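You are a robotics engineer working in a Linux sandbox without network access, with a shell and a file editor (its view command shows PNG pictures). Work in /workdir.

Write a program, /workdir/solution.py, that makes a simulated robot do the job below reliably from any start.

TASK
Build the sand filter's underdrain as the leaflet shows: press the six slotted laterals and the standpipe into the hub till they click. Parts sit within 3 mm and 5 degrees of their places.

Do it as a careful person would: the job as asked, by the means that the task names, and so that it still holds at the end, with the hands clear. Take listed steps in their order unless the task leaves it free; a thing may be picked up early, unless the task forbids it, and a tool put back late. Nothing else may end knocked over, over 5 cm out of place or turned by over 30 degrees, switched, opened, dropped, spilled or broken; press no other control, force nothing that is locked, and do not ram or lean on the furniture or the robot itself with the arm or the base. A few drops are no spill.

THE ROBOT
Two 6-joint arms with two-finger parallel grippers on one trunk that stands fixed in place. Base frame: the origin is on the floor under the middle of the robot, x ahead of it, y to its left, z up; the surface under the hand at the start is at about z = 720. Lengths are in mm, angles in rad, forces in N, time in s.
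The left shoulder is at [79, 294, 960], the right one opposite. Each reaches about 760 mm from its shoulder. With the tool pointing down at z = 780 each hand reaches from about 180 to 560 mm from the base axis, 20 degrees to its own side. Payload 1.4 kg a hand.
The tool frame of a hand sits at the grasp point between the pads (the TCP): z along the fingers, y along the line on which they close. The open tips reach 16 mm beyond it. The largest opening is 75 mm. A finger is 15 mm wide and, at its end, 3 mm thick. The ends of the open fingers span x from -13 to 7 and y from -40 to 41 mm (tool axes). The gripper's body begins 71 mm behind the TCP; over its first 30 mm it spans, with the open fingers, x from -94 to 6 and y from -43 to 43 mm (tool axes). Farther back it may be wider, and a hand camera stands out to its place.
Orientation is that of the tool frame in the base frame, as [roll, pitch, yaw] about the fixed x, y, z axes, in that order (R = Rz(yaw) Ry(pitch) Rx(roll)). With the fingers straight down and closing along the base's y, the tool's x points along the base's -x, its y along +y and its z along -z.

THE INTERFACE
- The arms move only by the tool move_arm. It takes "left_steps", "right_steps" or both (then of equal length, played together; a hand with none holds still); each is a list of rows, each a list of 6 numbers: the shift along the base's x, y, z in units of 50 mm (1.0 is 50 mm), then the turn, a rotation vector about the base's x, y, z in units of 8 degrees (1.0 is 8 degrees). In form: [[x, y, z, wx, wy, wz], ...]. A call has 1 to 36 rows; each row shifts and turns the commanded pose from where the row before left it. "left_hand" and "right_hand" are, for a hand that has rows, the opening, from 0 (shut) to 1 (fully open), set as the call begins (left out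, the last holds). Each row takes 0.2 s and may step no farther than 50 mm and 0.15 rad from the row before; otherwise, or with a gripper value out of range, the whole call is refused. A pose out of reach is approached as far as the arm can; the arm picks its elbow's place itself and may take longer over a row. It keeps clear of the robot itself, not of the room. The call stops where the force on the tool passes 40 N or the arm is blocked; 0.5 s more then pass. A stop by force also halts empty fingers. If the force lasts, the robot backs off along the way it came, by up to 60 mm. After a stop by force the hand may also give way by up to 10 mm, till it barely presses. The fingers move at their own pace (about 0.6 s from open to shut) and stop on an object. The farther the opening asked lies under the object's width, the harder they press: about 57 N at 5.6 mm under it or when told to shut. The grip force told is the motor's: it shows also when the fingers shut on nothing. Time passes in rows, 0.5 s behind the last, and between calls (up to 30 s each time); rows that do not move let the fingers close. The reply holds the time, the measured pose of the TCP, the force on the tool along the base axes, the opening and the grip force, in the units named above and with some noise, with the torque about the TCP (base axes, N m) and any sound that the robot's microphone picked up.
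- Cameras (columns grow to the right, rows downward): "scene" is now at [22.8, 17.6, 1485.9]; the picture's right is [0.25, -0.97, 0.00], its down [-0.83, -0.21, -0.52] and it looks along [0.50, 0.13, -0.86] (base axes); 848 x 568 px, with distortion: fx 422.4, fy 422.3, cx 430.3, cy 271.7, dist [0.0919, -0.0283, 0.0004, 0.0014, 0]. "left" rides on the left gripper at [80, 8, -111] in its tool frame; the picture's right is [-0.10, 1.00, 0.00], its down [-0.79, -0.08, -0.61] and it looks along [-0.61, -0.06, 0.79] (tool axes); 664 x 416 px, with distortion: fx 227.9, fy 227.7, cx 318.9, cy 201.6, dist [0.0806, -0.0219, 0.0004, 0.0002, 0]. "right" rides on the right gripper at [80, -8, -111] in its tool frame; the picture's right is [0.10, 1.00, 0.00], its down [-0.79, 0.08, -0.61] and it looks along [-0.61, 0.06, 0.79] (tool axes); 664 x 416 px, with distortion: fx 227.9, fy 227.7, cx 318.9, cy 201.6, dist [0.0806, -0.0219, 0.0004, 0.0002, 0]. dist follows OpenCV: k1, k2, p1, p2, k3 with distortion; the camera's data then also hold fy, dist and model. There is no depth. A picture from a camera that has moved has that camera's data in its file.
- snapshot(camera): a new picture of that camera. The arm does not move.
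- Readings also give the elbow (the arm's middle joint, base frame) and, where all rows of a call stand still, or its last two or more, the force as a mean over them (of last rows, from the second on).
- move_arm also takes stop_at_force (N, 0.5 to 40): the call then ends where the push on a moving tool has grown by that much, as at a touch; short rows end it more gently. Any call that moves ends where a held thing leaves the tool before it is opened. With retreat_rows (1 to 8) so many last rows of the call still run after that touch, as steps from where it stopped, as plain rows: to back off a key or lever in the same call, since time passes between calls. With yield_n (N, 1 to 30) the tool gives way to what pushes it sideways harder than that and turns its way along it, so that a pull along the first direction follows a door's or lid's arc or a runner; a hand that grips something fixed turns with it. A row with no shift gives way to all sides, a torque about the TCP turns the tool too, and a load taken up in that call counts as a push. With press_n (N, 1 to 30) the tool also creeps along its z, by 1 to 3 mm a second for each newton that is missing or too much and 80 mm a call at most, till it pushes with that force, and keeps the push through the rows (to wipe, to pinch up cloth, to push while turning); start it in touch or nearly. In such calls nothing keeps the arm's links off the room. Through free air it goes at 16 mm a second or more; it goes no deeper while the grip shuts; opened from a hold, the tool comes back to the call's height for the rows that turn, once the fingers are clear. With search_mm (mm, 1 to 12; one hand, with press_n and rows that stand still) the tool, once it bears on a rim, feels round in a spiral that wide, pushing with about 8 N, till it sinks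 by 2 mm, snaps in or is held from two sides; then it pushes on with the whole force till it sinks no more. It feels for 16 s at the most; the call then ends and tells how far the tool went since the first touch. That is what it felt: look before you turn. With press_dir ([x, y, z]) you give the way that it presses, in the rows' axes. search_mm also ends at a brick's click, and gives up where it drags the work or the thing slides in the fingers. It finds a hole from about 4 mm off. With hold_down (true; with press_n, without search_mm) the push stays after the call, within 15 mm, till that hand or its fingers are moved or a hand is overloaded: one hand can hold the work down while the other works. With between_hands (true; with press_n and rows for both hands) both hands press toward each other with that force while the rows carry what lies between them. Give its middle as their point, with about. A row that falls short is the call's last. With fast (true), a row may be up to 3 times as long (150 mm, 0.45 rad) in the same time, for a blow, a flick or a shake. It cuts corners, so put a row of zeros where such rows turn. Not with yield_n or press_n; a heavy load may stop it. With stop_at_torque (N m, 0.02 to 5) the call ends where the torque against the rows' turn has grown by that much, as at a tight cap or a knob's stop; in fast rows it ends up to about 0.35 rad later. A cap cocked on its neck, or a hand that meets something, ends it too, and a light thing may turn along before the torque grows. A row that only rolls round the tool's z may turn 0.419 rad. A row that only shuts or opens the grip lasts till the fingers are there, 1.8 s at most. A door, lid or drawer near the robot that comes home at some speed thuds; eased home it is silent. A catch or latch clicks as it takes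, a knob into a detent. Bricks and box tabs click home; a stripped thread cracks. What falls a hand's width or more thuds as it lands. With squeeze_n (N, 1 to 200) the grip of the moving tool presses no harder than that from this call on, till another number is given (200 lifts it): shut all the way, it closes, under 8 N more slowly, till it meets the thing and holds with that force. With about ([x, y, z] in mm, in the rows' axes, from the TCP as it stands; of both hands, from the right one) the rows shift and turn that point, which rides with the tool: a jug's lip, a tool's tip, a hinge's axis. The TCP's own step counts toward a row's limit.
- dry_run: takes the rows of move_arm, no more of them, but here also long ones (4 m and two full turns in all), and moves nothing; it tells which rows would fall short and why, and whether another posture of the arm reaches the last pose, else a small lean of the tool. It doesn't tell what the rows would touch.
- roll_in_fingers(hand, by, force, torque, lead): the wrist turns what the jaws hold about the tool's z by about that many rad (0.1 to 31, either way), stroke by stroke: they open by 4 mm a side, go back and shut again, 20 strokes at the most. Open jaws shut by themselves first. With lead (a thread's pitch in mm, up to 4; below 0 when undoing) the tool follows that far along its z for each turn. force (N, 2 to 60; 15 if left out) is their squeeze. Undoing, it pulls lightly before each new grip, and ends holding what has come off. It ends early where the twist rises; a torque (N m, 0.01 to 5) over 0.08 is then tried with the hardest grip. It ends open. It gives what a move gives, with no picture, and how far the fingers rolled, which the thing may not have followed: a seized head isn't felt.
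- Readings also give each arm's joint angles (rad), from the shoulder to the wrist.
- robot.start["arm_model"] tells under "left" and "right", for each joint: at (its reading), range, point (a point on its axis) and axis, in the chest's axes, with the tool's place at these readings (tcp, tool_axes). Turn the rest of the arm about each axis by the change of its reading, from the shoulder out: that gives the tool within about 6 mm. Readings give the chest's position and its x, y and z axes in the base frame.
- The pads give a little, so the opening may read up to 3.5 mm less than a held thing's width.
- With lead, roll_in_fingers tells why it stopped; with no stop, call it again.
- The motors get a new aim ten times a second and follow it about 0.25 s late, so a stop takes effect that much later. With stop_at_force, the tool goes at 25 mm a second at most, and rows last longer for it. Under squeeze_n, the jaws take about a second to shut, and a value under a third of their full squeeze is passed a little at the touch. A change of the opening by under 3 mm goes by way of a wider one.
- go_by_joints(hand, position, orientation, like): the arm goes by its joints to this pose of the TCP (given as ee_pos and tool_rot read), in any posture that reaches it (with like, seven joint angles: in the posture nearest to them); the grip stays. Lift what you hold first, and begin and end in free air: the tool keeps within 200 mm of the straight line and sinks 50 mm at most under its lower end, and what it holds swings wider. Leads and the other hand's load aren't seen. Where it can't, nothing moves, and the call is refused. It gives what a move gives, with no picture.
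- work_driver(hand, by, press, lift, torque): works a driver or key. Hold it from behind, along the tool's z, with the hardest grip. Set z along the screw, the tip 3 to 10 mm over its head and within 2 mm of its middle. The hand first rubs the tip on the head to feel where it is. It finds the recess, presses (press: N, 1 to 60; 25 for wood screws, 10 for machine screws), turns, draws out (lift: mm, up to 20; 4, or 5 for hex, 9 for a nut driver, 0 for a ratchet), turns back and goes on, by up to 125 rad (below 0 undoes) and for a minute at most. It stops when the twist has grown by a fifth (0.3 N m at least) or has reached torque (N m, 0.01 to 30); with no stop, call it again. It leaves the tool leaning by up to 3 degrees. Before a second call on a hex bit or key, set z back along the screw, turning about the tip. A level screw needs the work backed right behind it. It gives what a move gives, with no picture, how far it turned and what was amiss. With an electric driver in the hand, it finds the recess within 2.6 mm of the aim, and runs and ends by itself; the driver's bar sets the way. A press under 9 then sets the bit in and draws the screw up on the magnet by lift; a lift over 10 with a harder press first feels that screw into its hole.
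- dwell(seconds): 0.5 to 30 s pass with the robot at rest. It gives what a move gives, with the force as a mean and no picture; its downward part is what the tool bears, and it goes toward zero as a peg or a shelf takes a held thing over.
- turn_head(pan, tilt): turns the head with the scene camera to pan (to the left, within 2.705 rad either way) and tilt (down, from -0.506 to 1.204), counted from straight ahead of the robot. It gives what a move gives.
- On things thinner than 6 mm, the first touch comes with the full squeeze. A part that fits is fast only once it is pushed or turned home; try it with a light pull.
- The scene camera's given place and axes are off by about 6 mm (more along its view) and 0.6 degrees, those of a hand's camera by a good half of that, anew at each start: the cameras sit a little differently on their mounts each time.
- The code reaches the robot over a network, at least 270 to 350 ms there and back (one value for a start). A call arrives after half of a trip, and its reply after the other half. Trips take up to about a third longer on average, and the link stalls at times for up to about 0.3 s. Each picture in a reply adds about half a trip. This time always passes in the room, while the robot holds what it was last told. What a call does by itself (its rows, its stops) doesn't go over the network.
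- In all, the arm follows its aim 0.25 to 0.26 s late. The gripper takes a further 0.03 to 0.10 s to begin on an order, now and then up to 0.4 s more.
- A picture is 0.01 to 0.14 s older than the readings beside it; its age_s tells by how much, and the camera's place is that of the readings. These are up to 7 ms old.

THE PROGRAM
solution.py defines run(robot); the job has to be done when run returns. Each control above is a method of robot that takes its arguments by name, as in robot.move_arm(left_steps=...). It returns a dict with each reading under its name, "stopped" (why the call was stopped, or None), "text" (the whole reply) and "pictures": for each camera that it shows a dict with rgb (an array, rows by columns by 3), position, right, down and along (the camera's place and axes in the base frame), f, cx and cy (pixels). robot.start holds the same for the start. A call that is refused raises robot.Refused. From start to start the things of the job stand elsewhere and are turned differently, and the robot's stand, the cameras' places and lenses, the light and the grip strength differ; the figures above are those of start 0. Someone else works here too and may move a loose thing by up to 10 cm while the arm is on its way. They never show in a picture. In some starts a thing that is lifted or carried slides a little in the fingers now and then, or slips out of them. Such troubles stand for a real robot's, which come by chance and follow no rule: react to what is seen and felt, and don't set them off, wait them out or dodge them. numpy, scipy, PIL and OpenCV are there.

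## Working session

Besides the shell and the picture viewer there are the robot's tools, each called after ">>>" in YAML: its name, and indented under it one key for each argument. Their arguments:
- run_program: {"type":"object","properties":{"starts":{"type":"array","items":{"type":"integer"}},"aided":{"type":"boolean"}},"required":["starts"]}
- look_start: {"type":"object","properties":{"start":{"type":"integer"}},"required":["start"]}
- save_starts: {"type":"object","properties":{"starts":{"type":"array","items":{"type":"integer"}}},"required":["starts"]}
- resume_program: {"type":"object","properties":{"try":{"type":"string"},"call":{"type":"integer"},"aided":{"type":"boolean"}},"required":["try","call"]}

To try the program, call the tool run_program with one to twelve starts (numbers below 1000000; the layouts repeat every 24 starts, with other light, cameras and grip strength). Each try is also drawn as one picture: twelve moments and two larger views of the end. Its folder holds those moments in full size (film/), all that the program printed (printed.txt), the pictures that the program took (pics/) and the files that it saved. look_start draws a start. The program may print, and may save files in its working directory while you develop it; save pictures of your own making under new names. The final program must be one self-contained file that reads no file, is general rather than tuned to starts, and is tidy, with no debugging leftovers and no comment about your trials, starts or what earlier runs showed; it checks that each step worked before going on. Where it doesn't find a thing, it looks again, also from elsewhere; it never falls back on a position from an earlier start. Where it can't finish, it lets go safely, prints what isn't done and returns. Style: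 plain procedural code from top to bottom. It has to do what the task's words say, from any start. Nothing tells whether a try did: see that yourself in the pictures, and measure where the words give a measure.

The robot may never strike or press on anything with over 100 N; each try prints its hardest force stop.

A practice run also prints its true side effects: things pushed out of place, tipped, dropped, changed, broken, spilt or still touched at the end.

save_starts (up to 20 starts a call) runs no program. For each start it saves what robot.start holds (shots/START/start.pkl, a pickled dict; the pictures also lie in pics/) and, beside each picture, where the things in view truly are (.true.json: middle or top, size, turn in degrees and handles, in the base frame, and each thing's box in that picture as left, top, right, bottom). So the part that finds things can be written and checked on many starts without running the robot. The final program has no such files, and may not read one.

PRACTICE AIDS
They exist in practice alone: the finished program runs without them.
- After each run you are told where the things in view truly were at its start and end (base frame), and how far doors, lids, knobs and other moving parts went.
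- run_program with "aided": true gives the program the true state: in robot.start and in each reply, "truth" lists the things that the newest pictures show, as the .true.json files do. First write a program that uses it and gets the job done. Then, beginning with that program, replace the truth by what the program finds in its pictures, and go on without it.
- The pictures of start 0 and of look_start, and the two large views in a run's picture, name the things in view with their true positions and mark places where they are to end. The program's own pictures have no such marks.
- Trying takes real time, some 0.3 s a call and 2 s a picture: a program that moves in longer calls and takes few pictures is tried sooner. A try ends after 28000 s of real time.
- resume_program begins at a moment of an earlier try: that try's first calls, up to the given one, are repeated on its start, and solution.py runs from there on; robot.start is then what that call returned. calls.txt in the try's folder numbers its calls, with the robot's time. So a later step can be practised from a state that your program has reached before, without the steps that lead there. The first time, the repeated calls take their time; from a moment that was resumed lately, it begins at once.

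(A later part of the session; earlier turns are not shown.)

View /tmp/a.png

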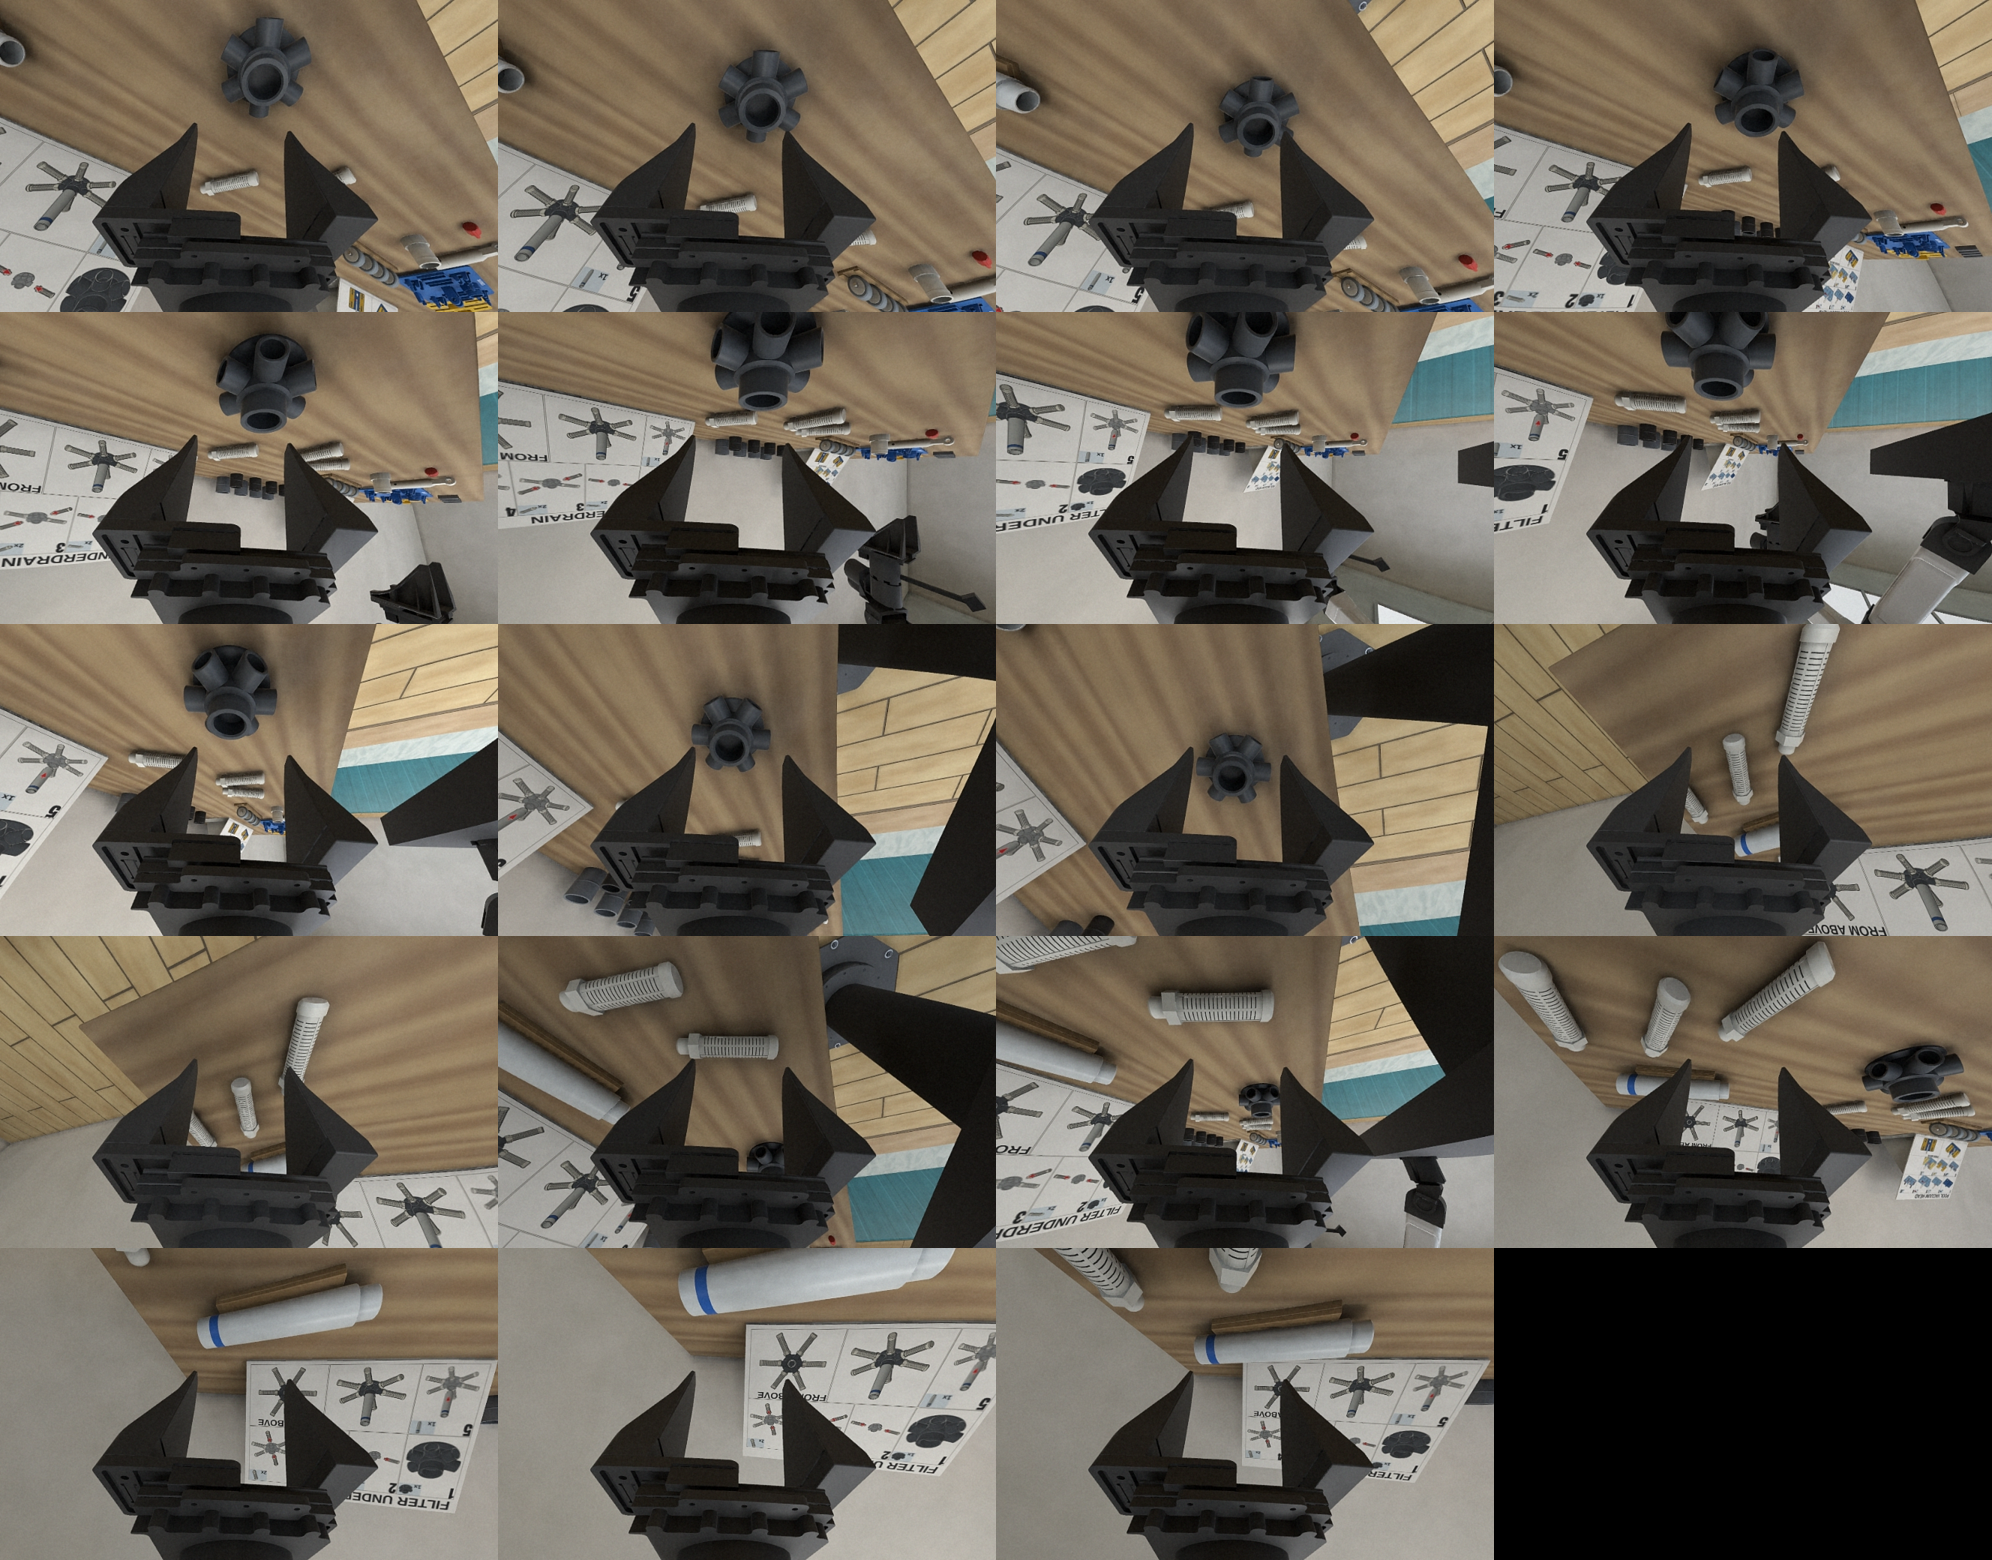

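```bash
cd /workdir && python3 -c "
from PIL import Image
import numpy as np
def crop(n,box,s,g=0.55):
    im=Image.open(f'runs/004_start22/pics/{n:03d}_right.png').crop(box).rotate(180)
    im=im.resize((im.width*s,im.height*s),Image.BICUBIC)
    a=(np.asarray(im)/255.)**g
    return Image.fromarray((np.clip(a*1.3-0.15,0,1)*255).astype('uint8'))
W=Image.new('RGB',(1920,1700))
W.paste(crop(8,(275,55,435,205),4),(0,0))
W.paste(crop(13,(275,50,435,200),4),(640,0))
W.paste(crop(15,(275,20,435,170),4),(1280,0))
W.paste(crop(18,(275,0,445,140),4),(0,600))
W.paste(crop(22,(215,0,385,130),4),(680,600))
W.paste(crop(40,(475,110,615,225),4),(1360,600))
W.paste(crop(38,(190,55,390,125),5,1.2),(0,1180))
W.paste(crop(35,(70,25,260,110),5,1.2),(980,1180))
W.save('/tmp/a.png')
"; ls runs/004_start22/pics/*right.png | tr '\n' ' '
```

```text
runs/004_start22/pics/000_right.png runs/004_start22/pics/006_right.png runs/004_start22/pics/008_right.png runs/004_start22/pics/011_right.png runs/004_start22/pics/013_right.png runs/004_start22/pics/015_right.png runs/004_start22/pics/018_right.png runs/004_start22/pics/020_right.png runs/004_start22/pics/022_right.png runs/004_start22/pics/025_right.png runs/004_start22/pics/027_right.png runs/004_start22/pics/029_right.png runs/004_start22/pics/033_right.png runs/004_start22/pics/035_right.png runs/004_start22/pics/038_right.png runs/004_start22/pics/040_right.png runs/004_start22/pics/043_right.png runs/004_start22/pics/046_right.png runs/004_start22/pics/049_right.png runs/004_start22/pics/051_right.png 
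```

View /tmp/a.png

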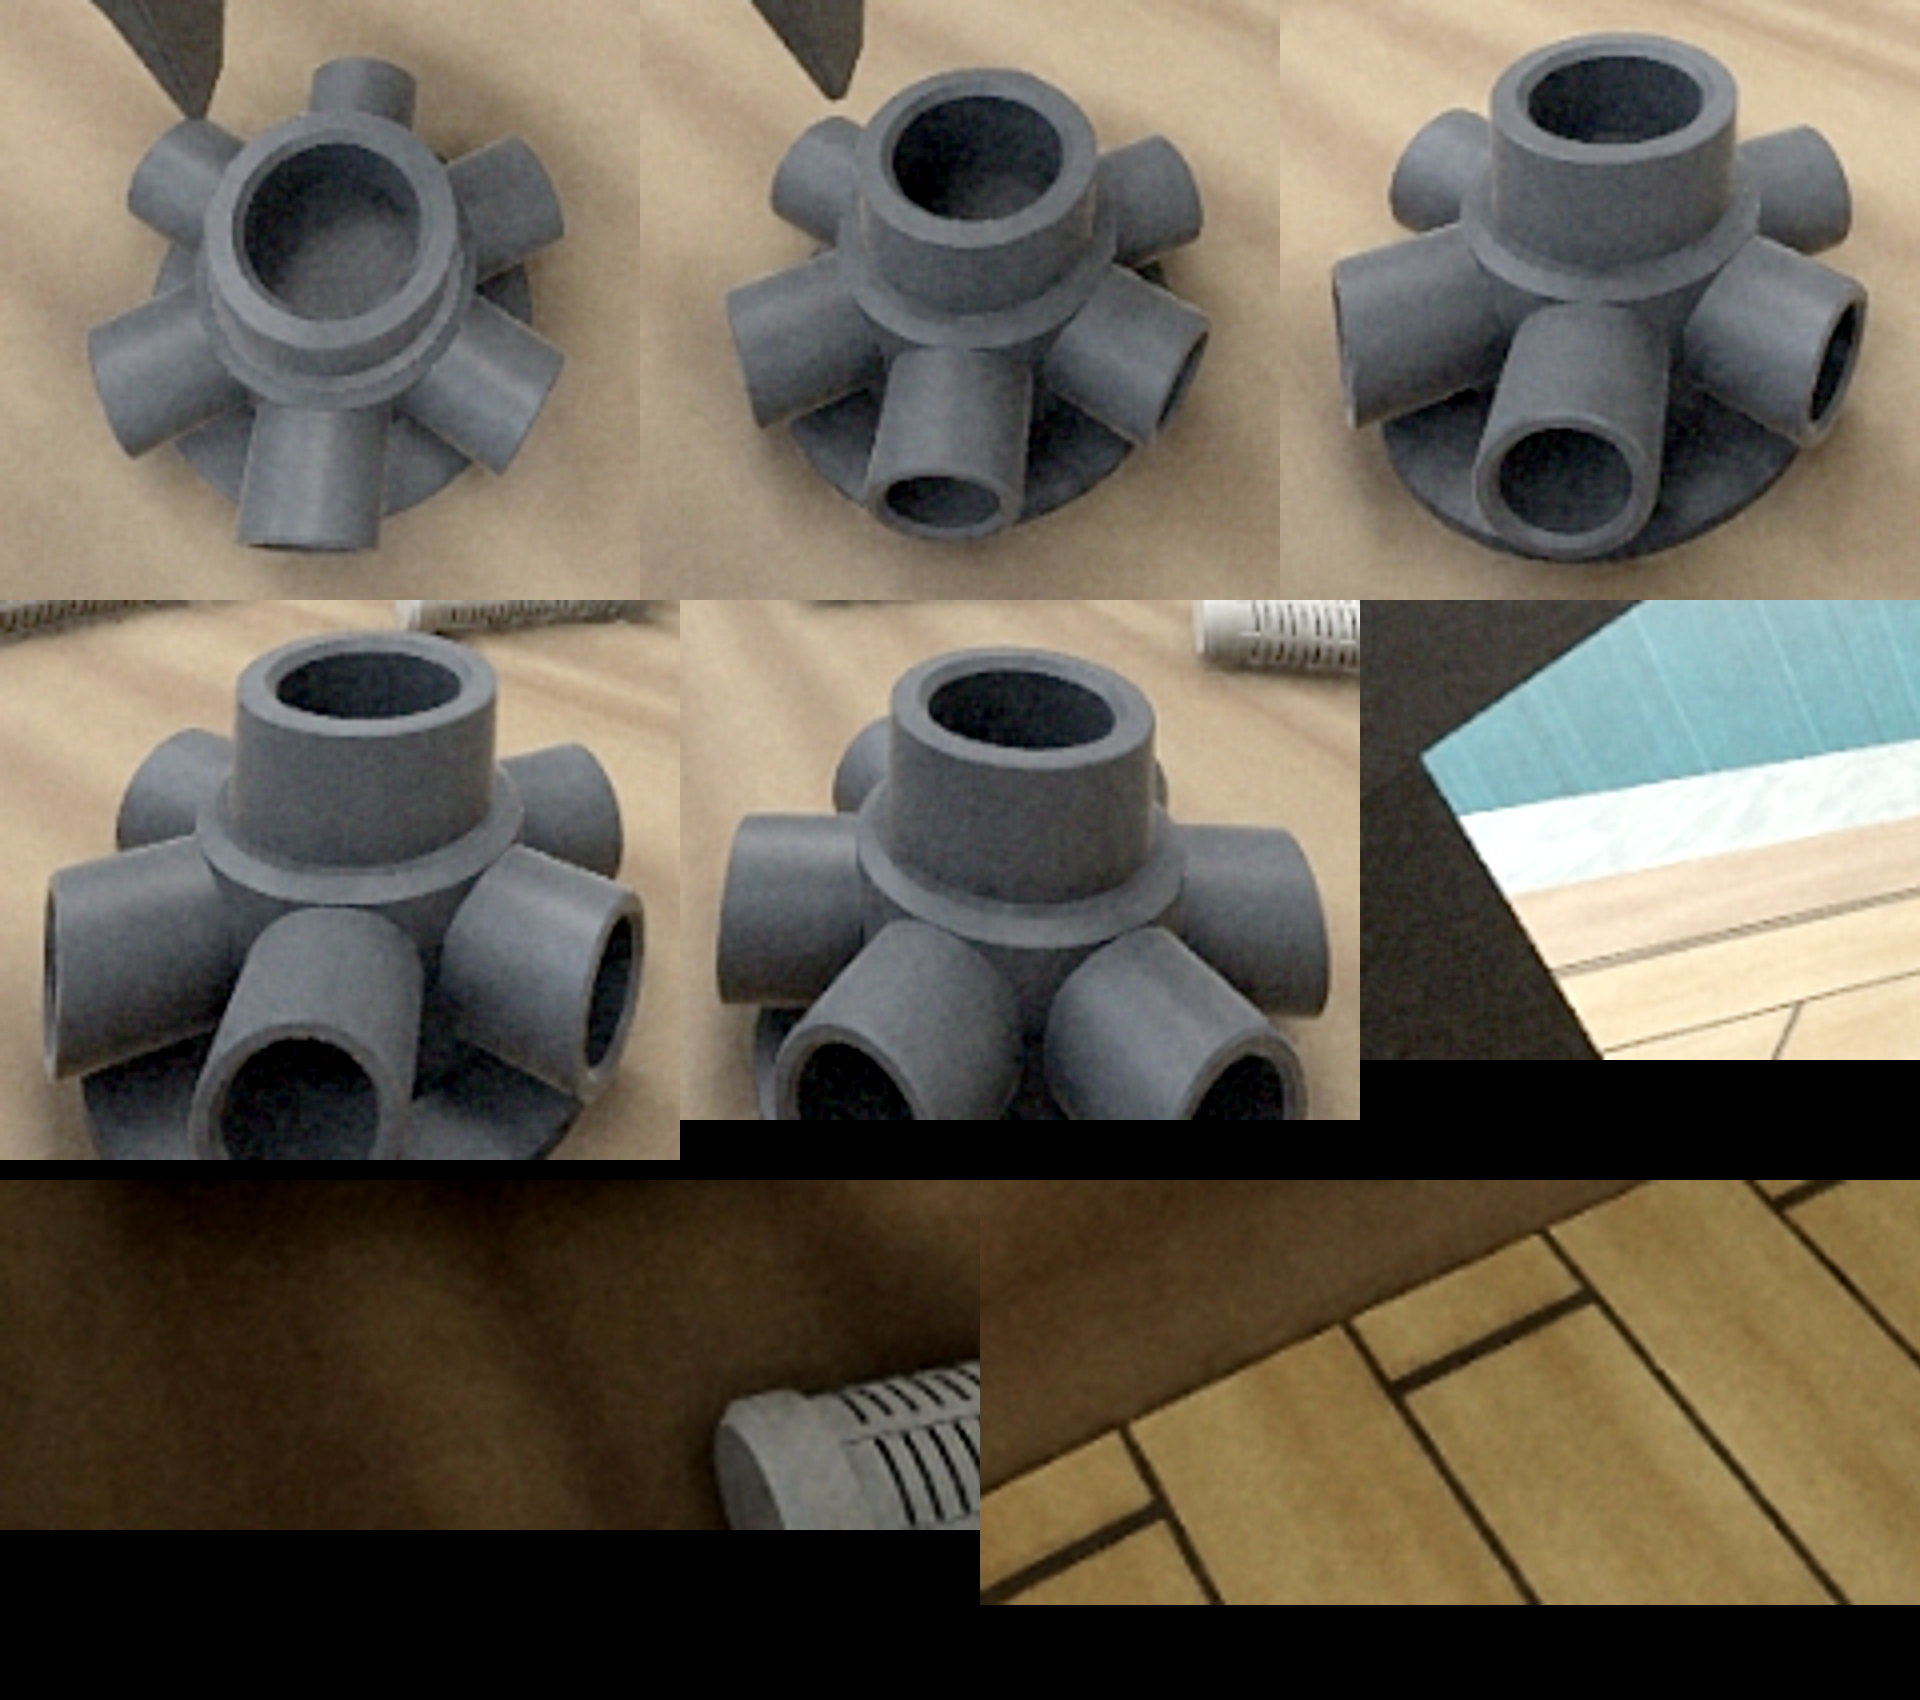

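```bash
cd /workdir && python3 -c "
from PIL import Image
import numpy as np
def crop(n,box,s,g=1.0):
    im=Image.open(f'runs/004_start22/pics/{n:03d}_right.png').crop(box).rotate(180)
    im=im.resize((im.width*s,im.height*s),Image.BICUBIC)
    a=(np.asarray(im)/255.)**g
    return Image.fromarray((np.clip(a*1.3,0,1)*255).astype('uint8'))
W=Image.new('RGB',(1920,1500))
W.paste(crop(40,(190,55,390,125),5),(0,0))
W.paste(crop(38,(70,25,260,110),5),(980,0))
W.paste(crop(33,(365,0,470,185),4),(0,430))
W.paste(crop(49,(230,0,620,100),3),(450,430))
W.paste(crop(46,(250,15,520,145),4),(450,740))
W.paste(crop(51,(255,55,515,165),4),(450,1100))
W.save('/tmp/a.png')
"
```

```text
(no output)
```

View /tmp/a.png

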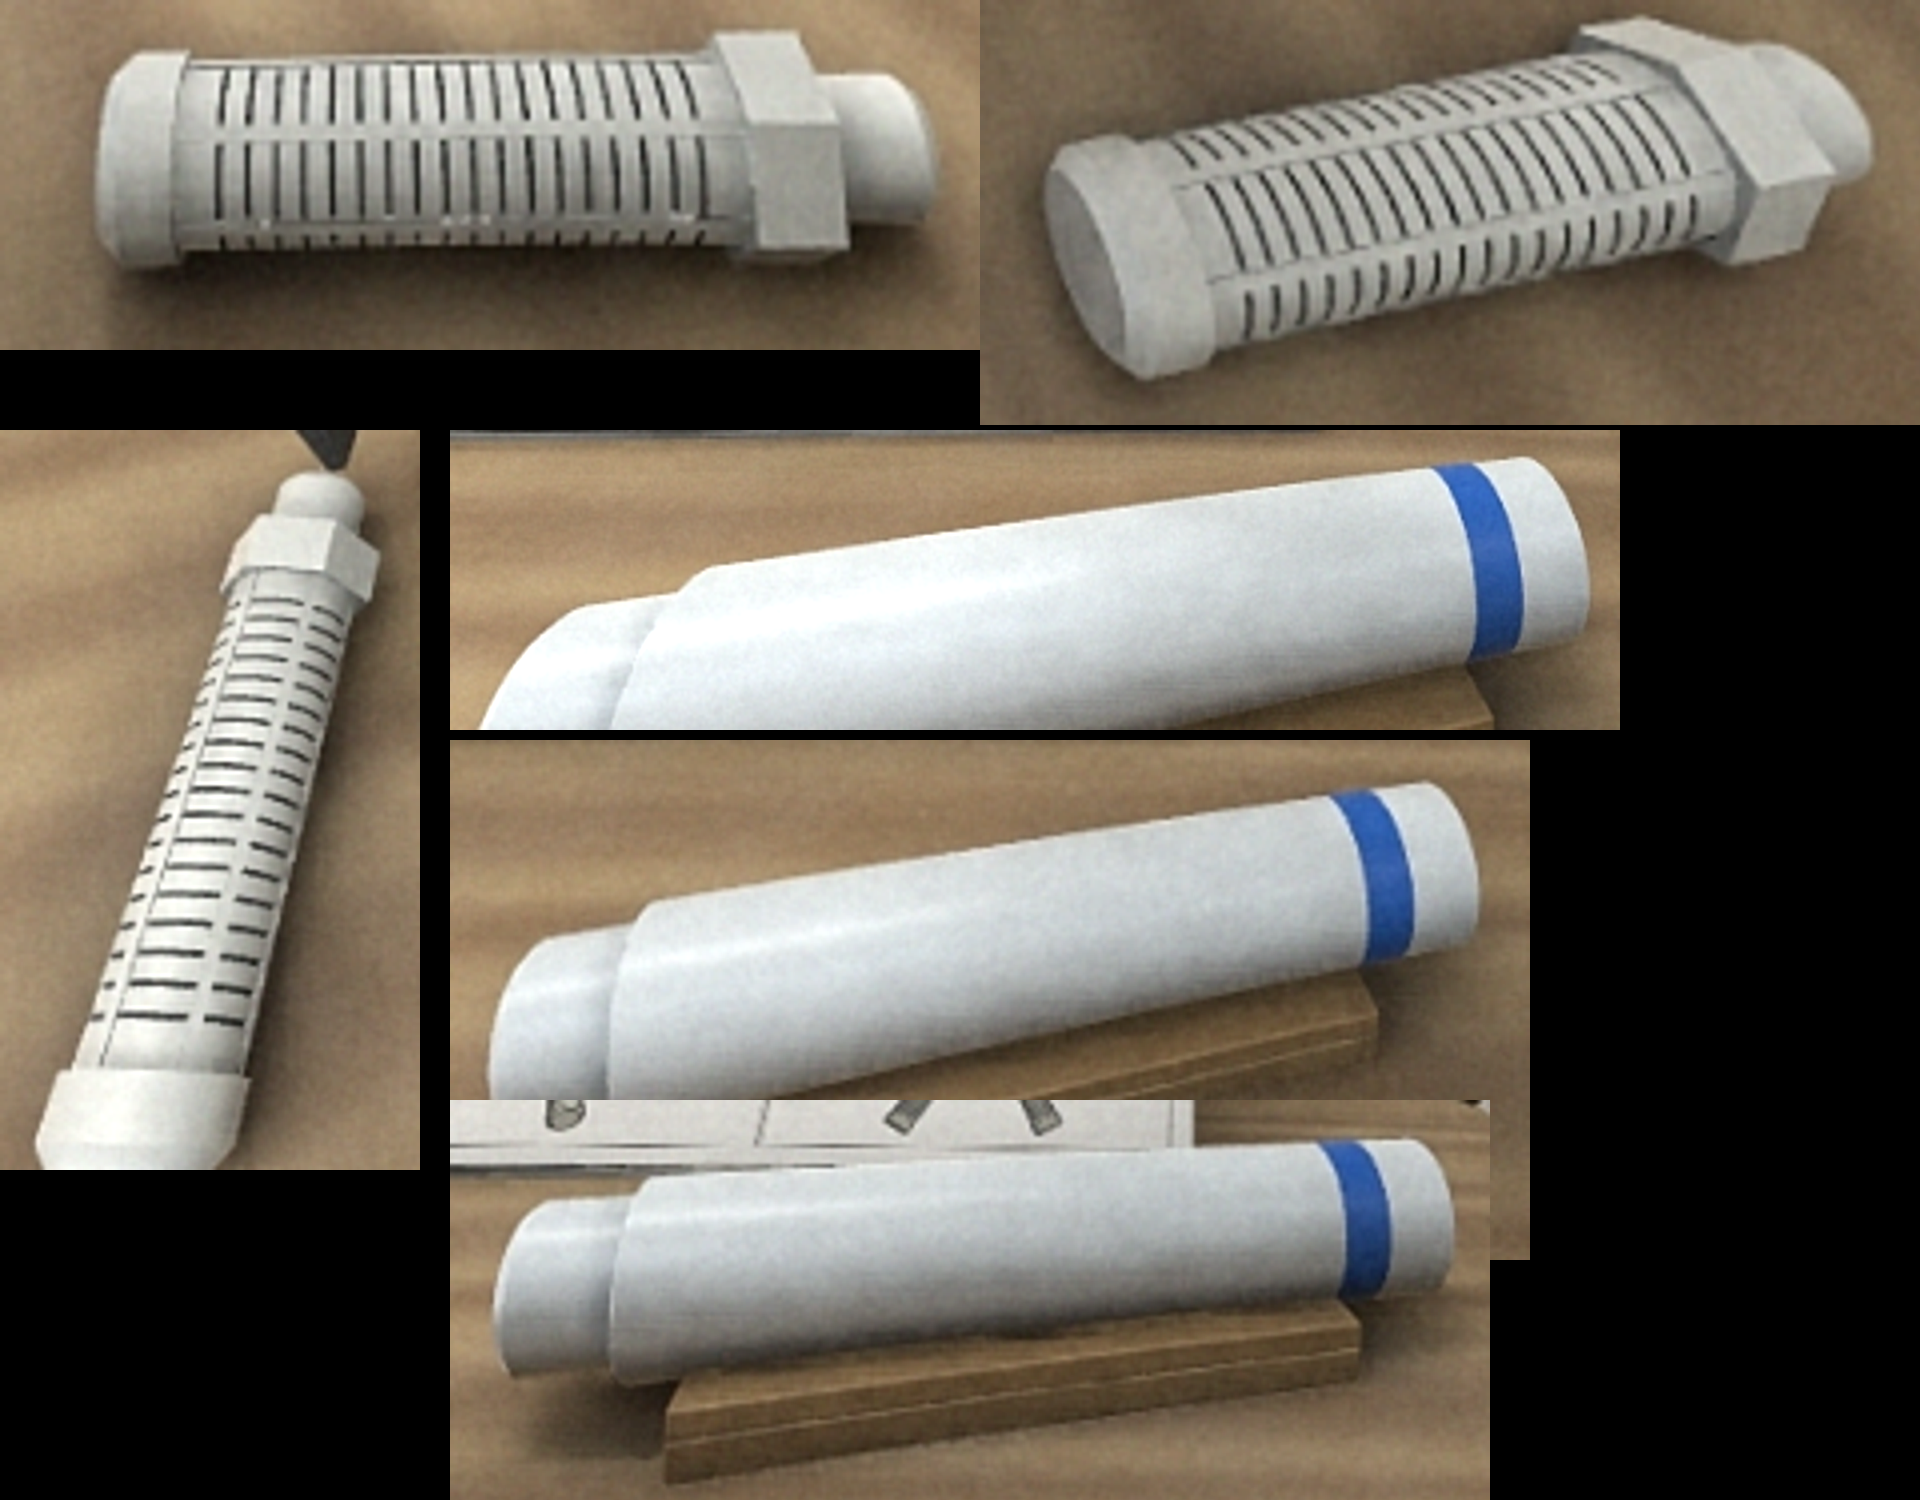

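```bash
cd /workdir && cat > dev/fit0.py <<'EOF'
import pickle, numpy as np, cv2
from scipy.spatial.transform import Rotation as Ro
from scipy.optimize import least_squares
from scipy import ndimage as ndi
np.set_printoptions(precision=2,suppress=True,linewidth=200)
def rv(v): return Ro.from_rotvec(v).as_matrix()
def Rz(d): return rv([0,0,np.radians(d)])
def camR(pic): return np.array([pic['right'],pic['down'],pic['along']]).T
def proj(pic,Pc):
    x=Pc[...,0]/Pc[...,2];y=Pc[...,1]/Pc[...,2];k1,k2,p1,p2,k3=pic['dist']
    r2=x*x+y*y;d=1+r2*(k1+r2*(k2+r2*k3))
    return np.stack([pic['f']*(x*d+2*p1*x*y+p2*(r2+2*x*x))+pic['cx'],pic['fy']*(y*d+p1*(r2+2*y*y)+2*p2*x*y)+pic['cy']],-1)
def basis(a):
    u=np.cross(a,[0,0,1.]) if abs(a[2])<.9 else np.cross(a,[0,1.,0]); u/=np.linalg.norm(u); return u,np.cross(a,u)
def contour(model,eye):
    P=[];T=[];K=[]
    for i,(o,a,r,s) in enumerate(model['rings']):
        u,v=basis(a);th=np.arange(48)*2*np.pi/48
        c,sn=np.cos(th)[:,None],np.sin(th)[:,None]
        P.append(o+a*s+r*(c*u+sn*v));T.append(-sn*u+c*v);K+=[i]*48
    for i,(o,a,r,s0,s1) in enumerate(model['cyl']):
        e=eye-o;e=e-a*(e@a);d=np.linalg.norm(e);e/=d;w=np.cross(a,e)
        c=min(r/d,.999)
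        for sg in(1,-1):
            s=np.linspace(s0,s1,12)[1:-1,None]
            P.append(o+a*s+r*(c*e+sg*np.sqrt(1-c*c)*w));T.append(np.tile(a,(10,1)));K+=[100+i]*10
    for i,(p,q) in enumerate(model.get('lines',[])):
        s=np.linspace(0,1,8)[1:-1,None];P.append(p+(q-p)*s);T.append(np.tile((q-p)/np.linalg.norm(q-p),(6,1)));K+=[200+i]*6
    return np.vstack(P),np.vstack(T),np.array(K)
def hidden(solids,P,eye,m=.35):
    D=eye-P;L=np.linalg.norm(D,axis=1);D=D/L[:,None];out=np.zeros(len(P),bool)
    for o,a,r,s0,s1 in solids:
        Q=P-o;qa=Q@a;da=D@a;da=np.where(abs(da)<1e-9,1e-9,da)
        Qp=Q-qa[:,None]*a;Dp=D-da[:,None]*a
        A=(Dp*Dp).sum(1)+1e-12;B=(Qp*Dp).sum(1);C=(Qp*Qp).sum(1)-(r-m)**2
        dis=B*B-A*C;sq=np.sqrt(np.maximum(dis,0))
        ta,tb=(s0+m-qa)/da,(s1-m-qa)/da
        lo=np.maximum(np.maximum((-B-sq)/A,np.minimum(ta,tb)),0);hi=np.minimum((-B+sq)/A,np.maximum(ta,tb))
        out|=(dis>0)&(hi>lo)
    return out
def edges(img,uv,n,w):
    s=np.arange(-w-1,w+1.01,.25);t=np.stack([-n[:,1],n[:,0]],1)
    acc=0
    for k in(-1,0,1):
        X=uv[:,None]+n[:,None]*s[None,:,None]+t[:,None]*k
        acc=acc+ndi.map_coordinates(img,[X[...,1],X[...,0]],order=3,mode='nearest',prefilter=False)/3
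    g=abs(ndi.gaussian_filter1d(acc,1.5,axis=1,order=1))*4
    gi=g[:,4:-4]*np.exp(-.5*(s[4:-4]/w)**2);i=gi.argmax(1)+4;r=np.arange(len(uv))
    a,b,c=g[r,i-1],g[r,i],g[r,i+1];ok=(b>=a)&(b>=c)
    d=s[i]+.25*np.clip(.5*(a-c)/np.minimum(a-2*b+c,-1e-9),-1,1)
    return d,b*ok
def fit(make,names,vals,free,views,widths=(6,4,3,2,1.5,1.5,1.2,1.2),gmin=4):
    vals=np.array(vals,float);fi=[names.index(f) for f in free]
    for w in widths:
        obs=[];M=make(**dict(zip(names,vals)))
        for v in views:
            eye=-v['R'].T@v['t'];P,T,K=contour(M,eye)
            uv=proj(v['pic'],P@v['R'].T+v['t']);t=proj(v['pic'],(P+.1*T)@v['R'].T+v['t'])-uv
            t/=np.linalg.norm(t,axis=1)[:,None];n=np.stack([-t[:,1],t[:,0]],1)
            ok=~hidden(M['cyl']+M.get('solid',[]),P,eye)&(uv[:,0]>4)&(uv[:,1]>4)&(uv[:,0]<660)&(uv[:,1]<412)
            d,g=edges(v['img'],uv,n,w);v['vis']=ok.copy();ok&=g>gmin
            obs.append((ok,(uv+n*d[:,None])[ok],n[ok],np.sqrt(np.minimum(g[ok],20)/20)));v['K']=K[ok];v['uv']=uv;v['e']=obs[-1][1]
        def res(x):
            vv=vals.copy();vv[fi]=x[6*len(views):];M=make(**dict(zip(names,vv)));out=[]
            for j,(v,(ok,e,n,wt)) in enumerate(zip(views,obs)):
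                R=rv(x[6*j:6*j+3]/50)@v['R'];t=v['t']+x[6*j+3:6*j+6]
                P,T,K=contour(M,-R.T@t)
                out.append(((proj(v['pic'],P[ok]@R.T+t)-e)*n).sum(1)*wt)
            return np.concatenate(out)
        x=np.r_[np.zeros(6*len(views)),vals[fi]]
        for it in range(3):
            r=res(x);J=np.array([(res(x+1e-3*e)-r)/1e-3 for e in np.eye(len(x))]).T
            W=1/(1+(r/(w*.25))**2)
            x=x-np.linalg.solve(J.T@(J*W[:,None])+.05*np.eye(len(x)),J.T@(W*r))
        vals[fi]=x[6*len(views):];r=res(x)
        for j,v in enumerate(views): v['R']=rv(x[6*j:6*j+3]/50)@v['R'];v['t']=v['t']+x[6*j+3:6*j+6]
    print('median',np.median(abs(r)),len(r),dict(zip(names,vals.round(2).tolist())))
    return vals
def view(pic,p,R):
    C=camR(pic);g=pic['rgb'].astype(float).mean(2)
    return dict(pic=pic,R=C.T@R,t=C.T@(np.array(p)-pic['position']),img=ndi.spline_filter(g))
def draw(views,fn,s=5,gam=.6,cols=3,size=(640,600)):
    tiles=[]
    for v in views:
        uv=v['uv'][v['vis']];c=(uv.min(0)+uv.max(0))/2
        A=np.array([[-s,0,size[0]/2+s*c[0]],[0,-s,size[1]/2+s*c[1]]],float)
        im=cv2.warpAffine((255*(v['pic']['rgb']/255.)**gam).astype('uint8'),A,size,flags=cv2.INTER_CUBIC)
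        for p in uv: cv2.circle(im,tuple(int(round(x)) for x in A@[*p,1]),1,(255,0,0),-1)
        tiles.append(im)
    while len(tiles)%cols: tiles.append(tiles[0]*0)
    cv2.imwrite(fn,np.vstack([np.hstack(tiles[i:i+cols]) for i in range(0,len(tiles),cols)])[...,::-1])
Z=np.array([0,0,1.]);O=np.zeros(3);X=np.array([1.,0,0])
def hub(rb,hb,rc,hc,rt,ht,rti,L,r,ri,zs,el):
    cyl=[(O,Z,rb,0,hb),(O,Z,rc,hb,hc),(O,Z,rt,hc,ht)]
    rings=[(O,Z,rb,0),(O,Z,rb,hb),(O,Z,rc,hc),(O,Z,rt,ht),(O,Z,rti,ht)]
    for k in range(6):
        a=Rz(60*k)@[np.cos(np.radians(el)),0,np.sin(np.radians(el))];o=Rz(60*k)@[L,0,zs]
        cyl.append((o,a,r,-25,0));rings+=[(o,a,r,0),(o,a,ri,0)]
    return dict(cyl=cyl,rings=rings)
if __name__=='__main__':
    pics=pickle.load(open('runs/004_start22/pics.pkl','rb'))[1:]
    names='rb hb rc hc rt ht rti L r ri zs el'.split();vals=[42,4,26,40,21,58,16,45,12,9,27,0]
    views=[view(p[2],[393,14,720],Rz(38)) for p in pics[:11]]
    for v in views:
        M=hub(*vals);eye=-v['R'].T@v['t'];P,T,K=contour(M,eye);v['uv']=proj(v['pic'],P@v['R'].T+v['t']);v['vis']=~hidden(M['cyl'],P,eye)
    draw([views[i] for i in(0,1,3,4,5,8)],'/tmp/a.png',s=4)
EOF
python3 dev/fit0.py
```

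```text
(no output)
```

View /tmp/a.png

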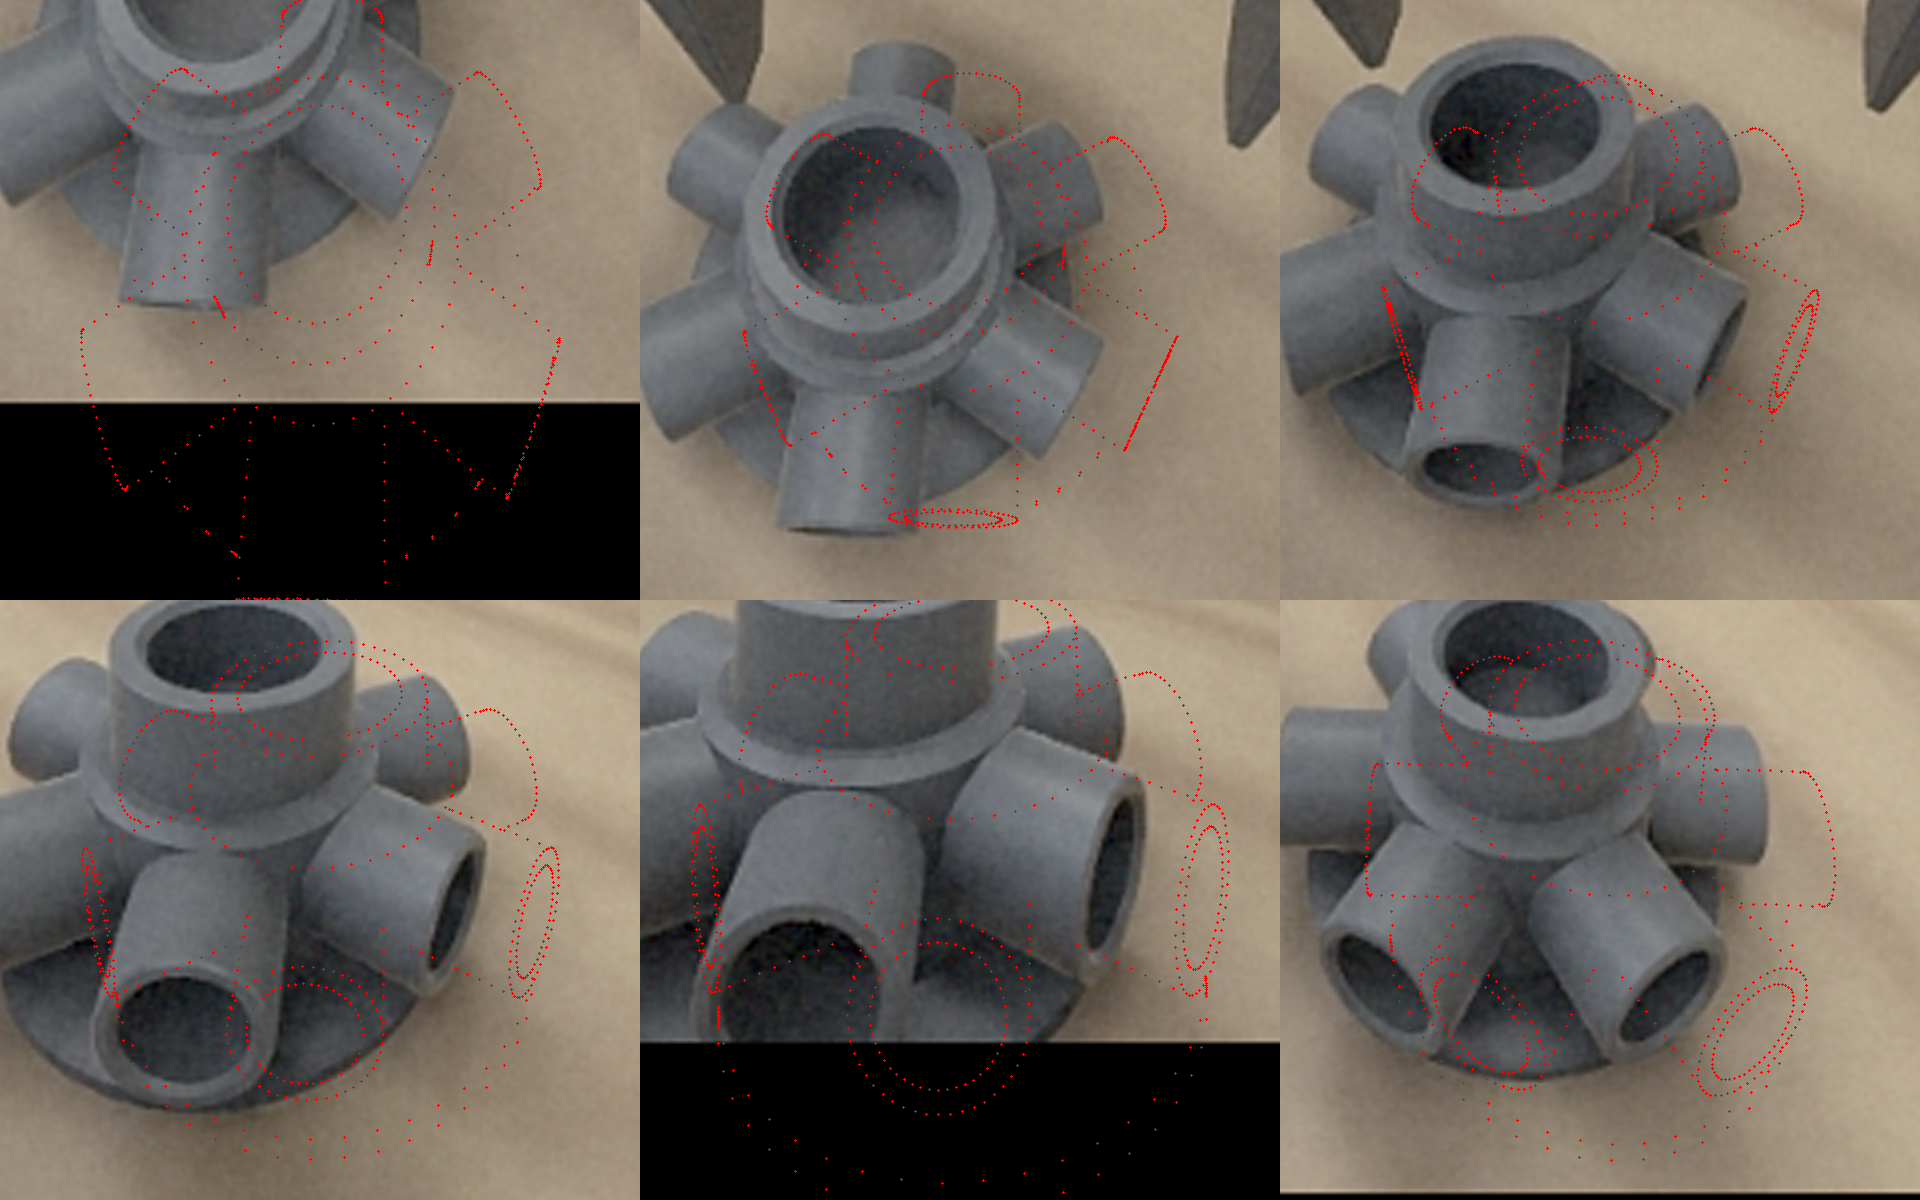

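```bash
cd /workdir && cat > dev/fit1.py <<'EOF'
from fit0 import *
pics=pickle.load(open('../runs/004_start22/pics.pkl','rb'))[1:]
names='rb hb rc hc rt ht rti L r ri zs el'.split();vals=[44,4,27,38,22,58,17,47,12.5,9.5,27,5]
views=[view(p[2],[393,14,720],Rz(38)) for p in pics[:11]]
def init(v,M,R=70):
    g=v['pic']['rgb'].astype('float32').mean(2);g=cv2.GaussianBlur(g,(0,0),1.5)
    gx=cv2.Sobel(g,cv2.CV_32F,1,0);gy=cv2.Sobel(g,cv2.CV_32F,0,1)
    eye=-v['R'].T@v['t'];P,T,K=contour(M,eye);ok=~hidden(M['cyl'],P,eye);P=P[ok];T=T[ok]
    best=(0,)
    for a in np.arange(-.3,.3,.008):
        for b in np.arange(-.15,.15,.008):
            D=rv([a,b,0]);Pc=(P@v['R'].T+v['t'])@D.T;uv=proj(v['pic'],Pc);t=proj(v['pic'],Pc+.1*T@(D@v['R']).T)-uv;t/=np.linalg.norm(t,axis=1)[:,None]
            x=np.clip(uv[:,0].round().astype(int),0,663);y=np.clip(uv[:,1].round().astype(int),0,415)
            s=(np.minimum(abs(gx[y,x]*t[:,1]-gy[y,x]*t[:,0]),60)*(uv[:,1]>0)).sum()
            if s>best[0]:best=(s,D,a,b)
    print(np.degrees(best[2:]));v['R']=best[1]@v['R'];v['t']=best[1]@v['t']
for v in views: init(v,hub(*vals))
fit(hub,names,vals,[],views,widths=(5,4,3))
vals=fit(hub,names,vals,[n for n in names if n!='ht'],views,widths=(4,4,3,3,2,2,1.5,1.5,1.2))
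draw([views[i] for i in(0,1,3,4,5,8)],'/tmp/a.png',s=4)
for v in views:
    C=camR(v['pic']);eye=np.array([393,14,720])+Rz(38)@(-v['R'].T@v['t']);Ct=Rz(38)@v['R'].T
    print(eye-v['pic']['position'],np.degrees(Ro.from_matrix(Ct@C.T).as_rotvec()),np.linalg.norm(v['t']))
pickle.dump((views,vals),open('/tmp/hubviews.pkl','wb'))
EOF
cd dev && time python3 fit1.py
```

```text
[-10.31   5.16]
[-0.23  4.7 ]
[0.69 5.16]
[-0.69  6.07]
[-2.98  6.53]
[-3.44  7.45]
[-3.44  6.53]
[-14.44   8.37]
[-2.98  5.61]
[-1.15  4.24]
[-0.69  3.78]
median 0.5910490070873046 3893 {'rb': 44.0, 'hb': 4.0, 'rc': 27.0, 'hc': 38.0, 'rt': 22.0, 'ht': 58.0, 'rti': 17.0, 'L': 47.0, 'r': 12.5, 'ri': 9.5, 'zs': 27.0, 'el': 5.0}
median 0.16402870521643614 2635 {'rb': 43.42, 'hb': 4.05, 'rc': 27.86, 'hc': 38.01, 'rt': 21.77, 'ht': 58.0, 'rti': 16.39, 'L': 48.07, 'r': 12.89, 'ri': 10.12, 'zs': 24.38, 'el': -0.26}
[ 6.4  24.07 -8.84] [-16.88   6.07  -0.22] 245.8873205919418
[ 9.95  2.18 -4.52] [-5.05 -0.71  1.68] 230.04001322732967
[13.53  2.71 -3.62] [-4.7  -0.63  1.82] 242.37030496208814
[6.56 2.33 0.91] [-5.75 -1.07 -1.25] 231.3669664304014
[11.8  -3.99 -8.06] [-1.82  1.53 -2.57] 213.654645367854
[ 8.75 -7.29 -0.26] [-1.97  3.3  -3.95] 213.18981109870174
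[  6.66 -14.67  -6.46] [-0.78  0.33 -1.41] 216.27875129375786
[ 10.4  -10.61 -15.79] [-9.02  4.67 -4.27] 209.45003310635974
[-16.37   1.67   5.24] [-4.74 -3.99 -7.38] 243.72317322344574
[11.75  7.51 -0.67] [-5.08 -1.23  1.53] 250.45496999455992
[11.85  7.98 -2.15] [-4.7  -1.38  2.25] 255.86260044489595
real	0m59.735s
user	0m56.965s
sys	0m0.225s
```

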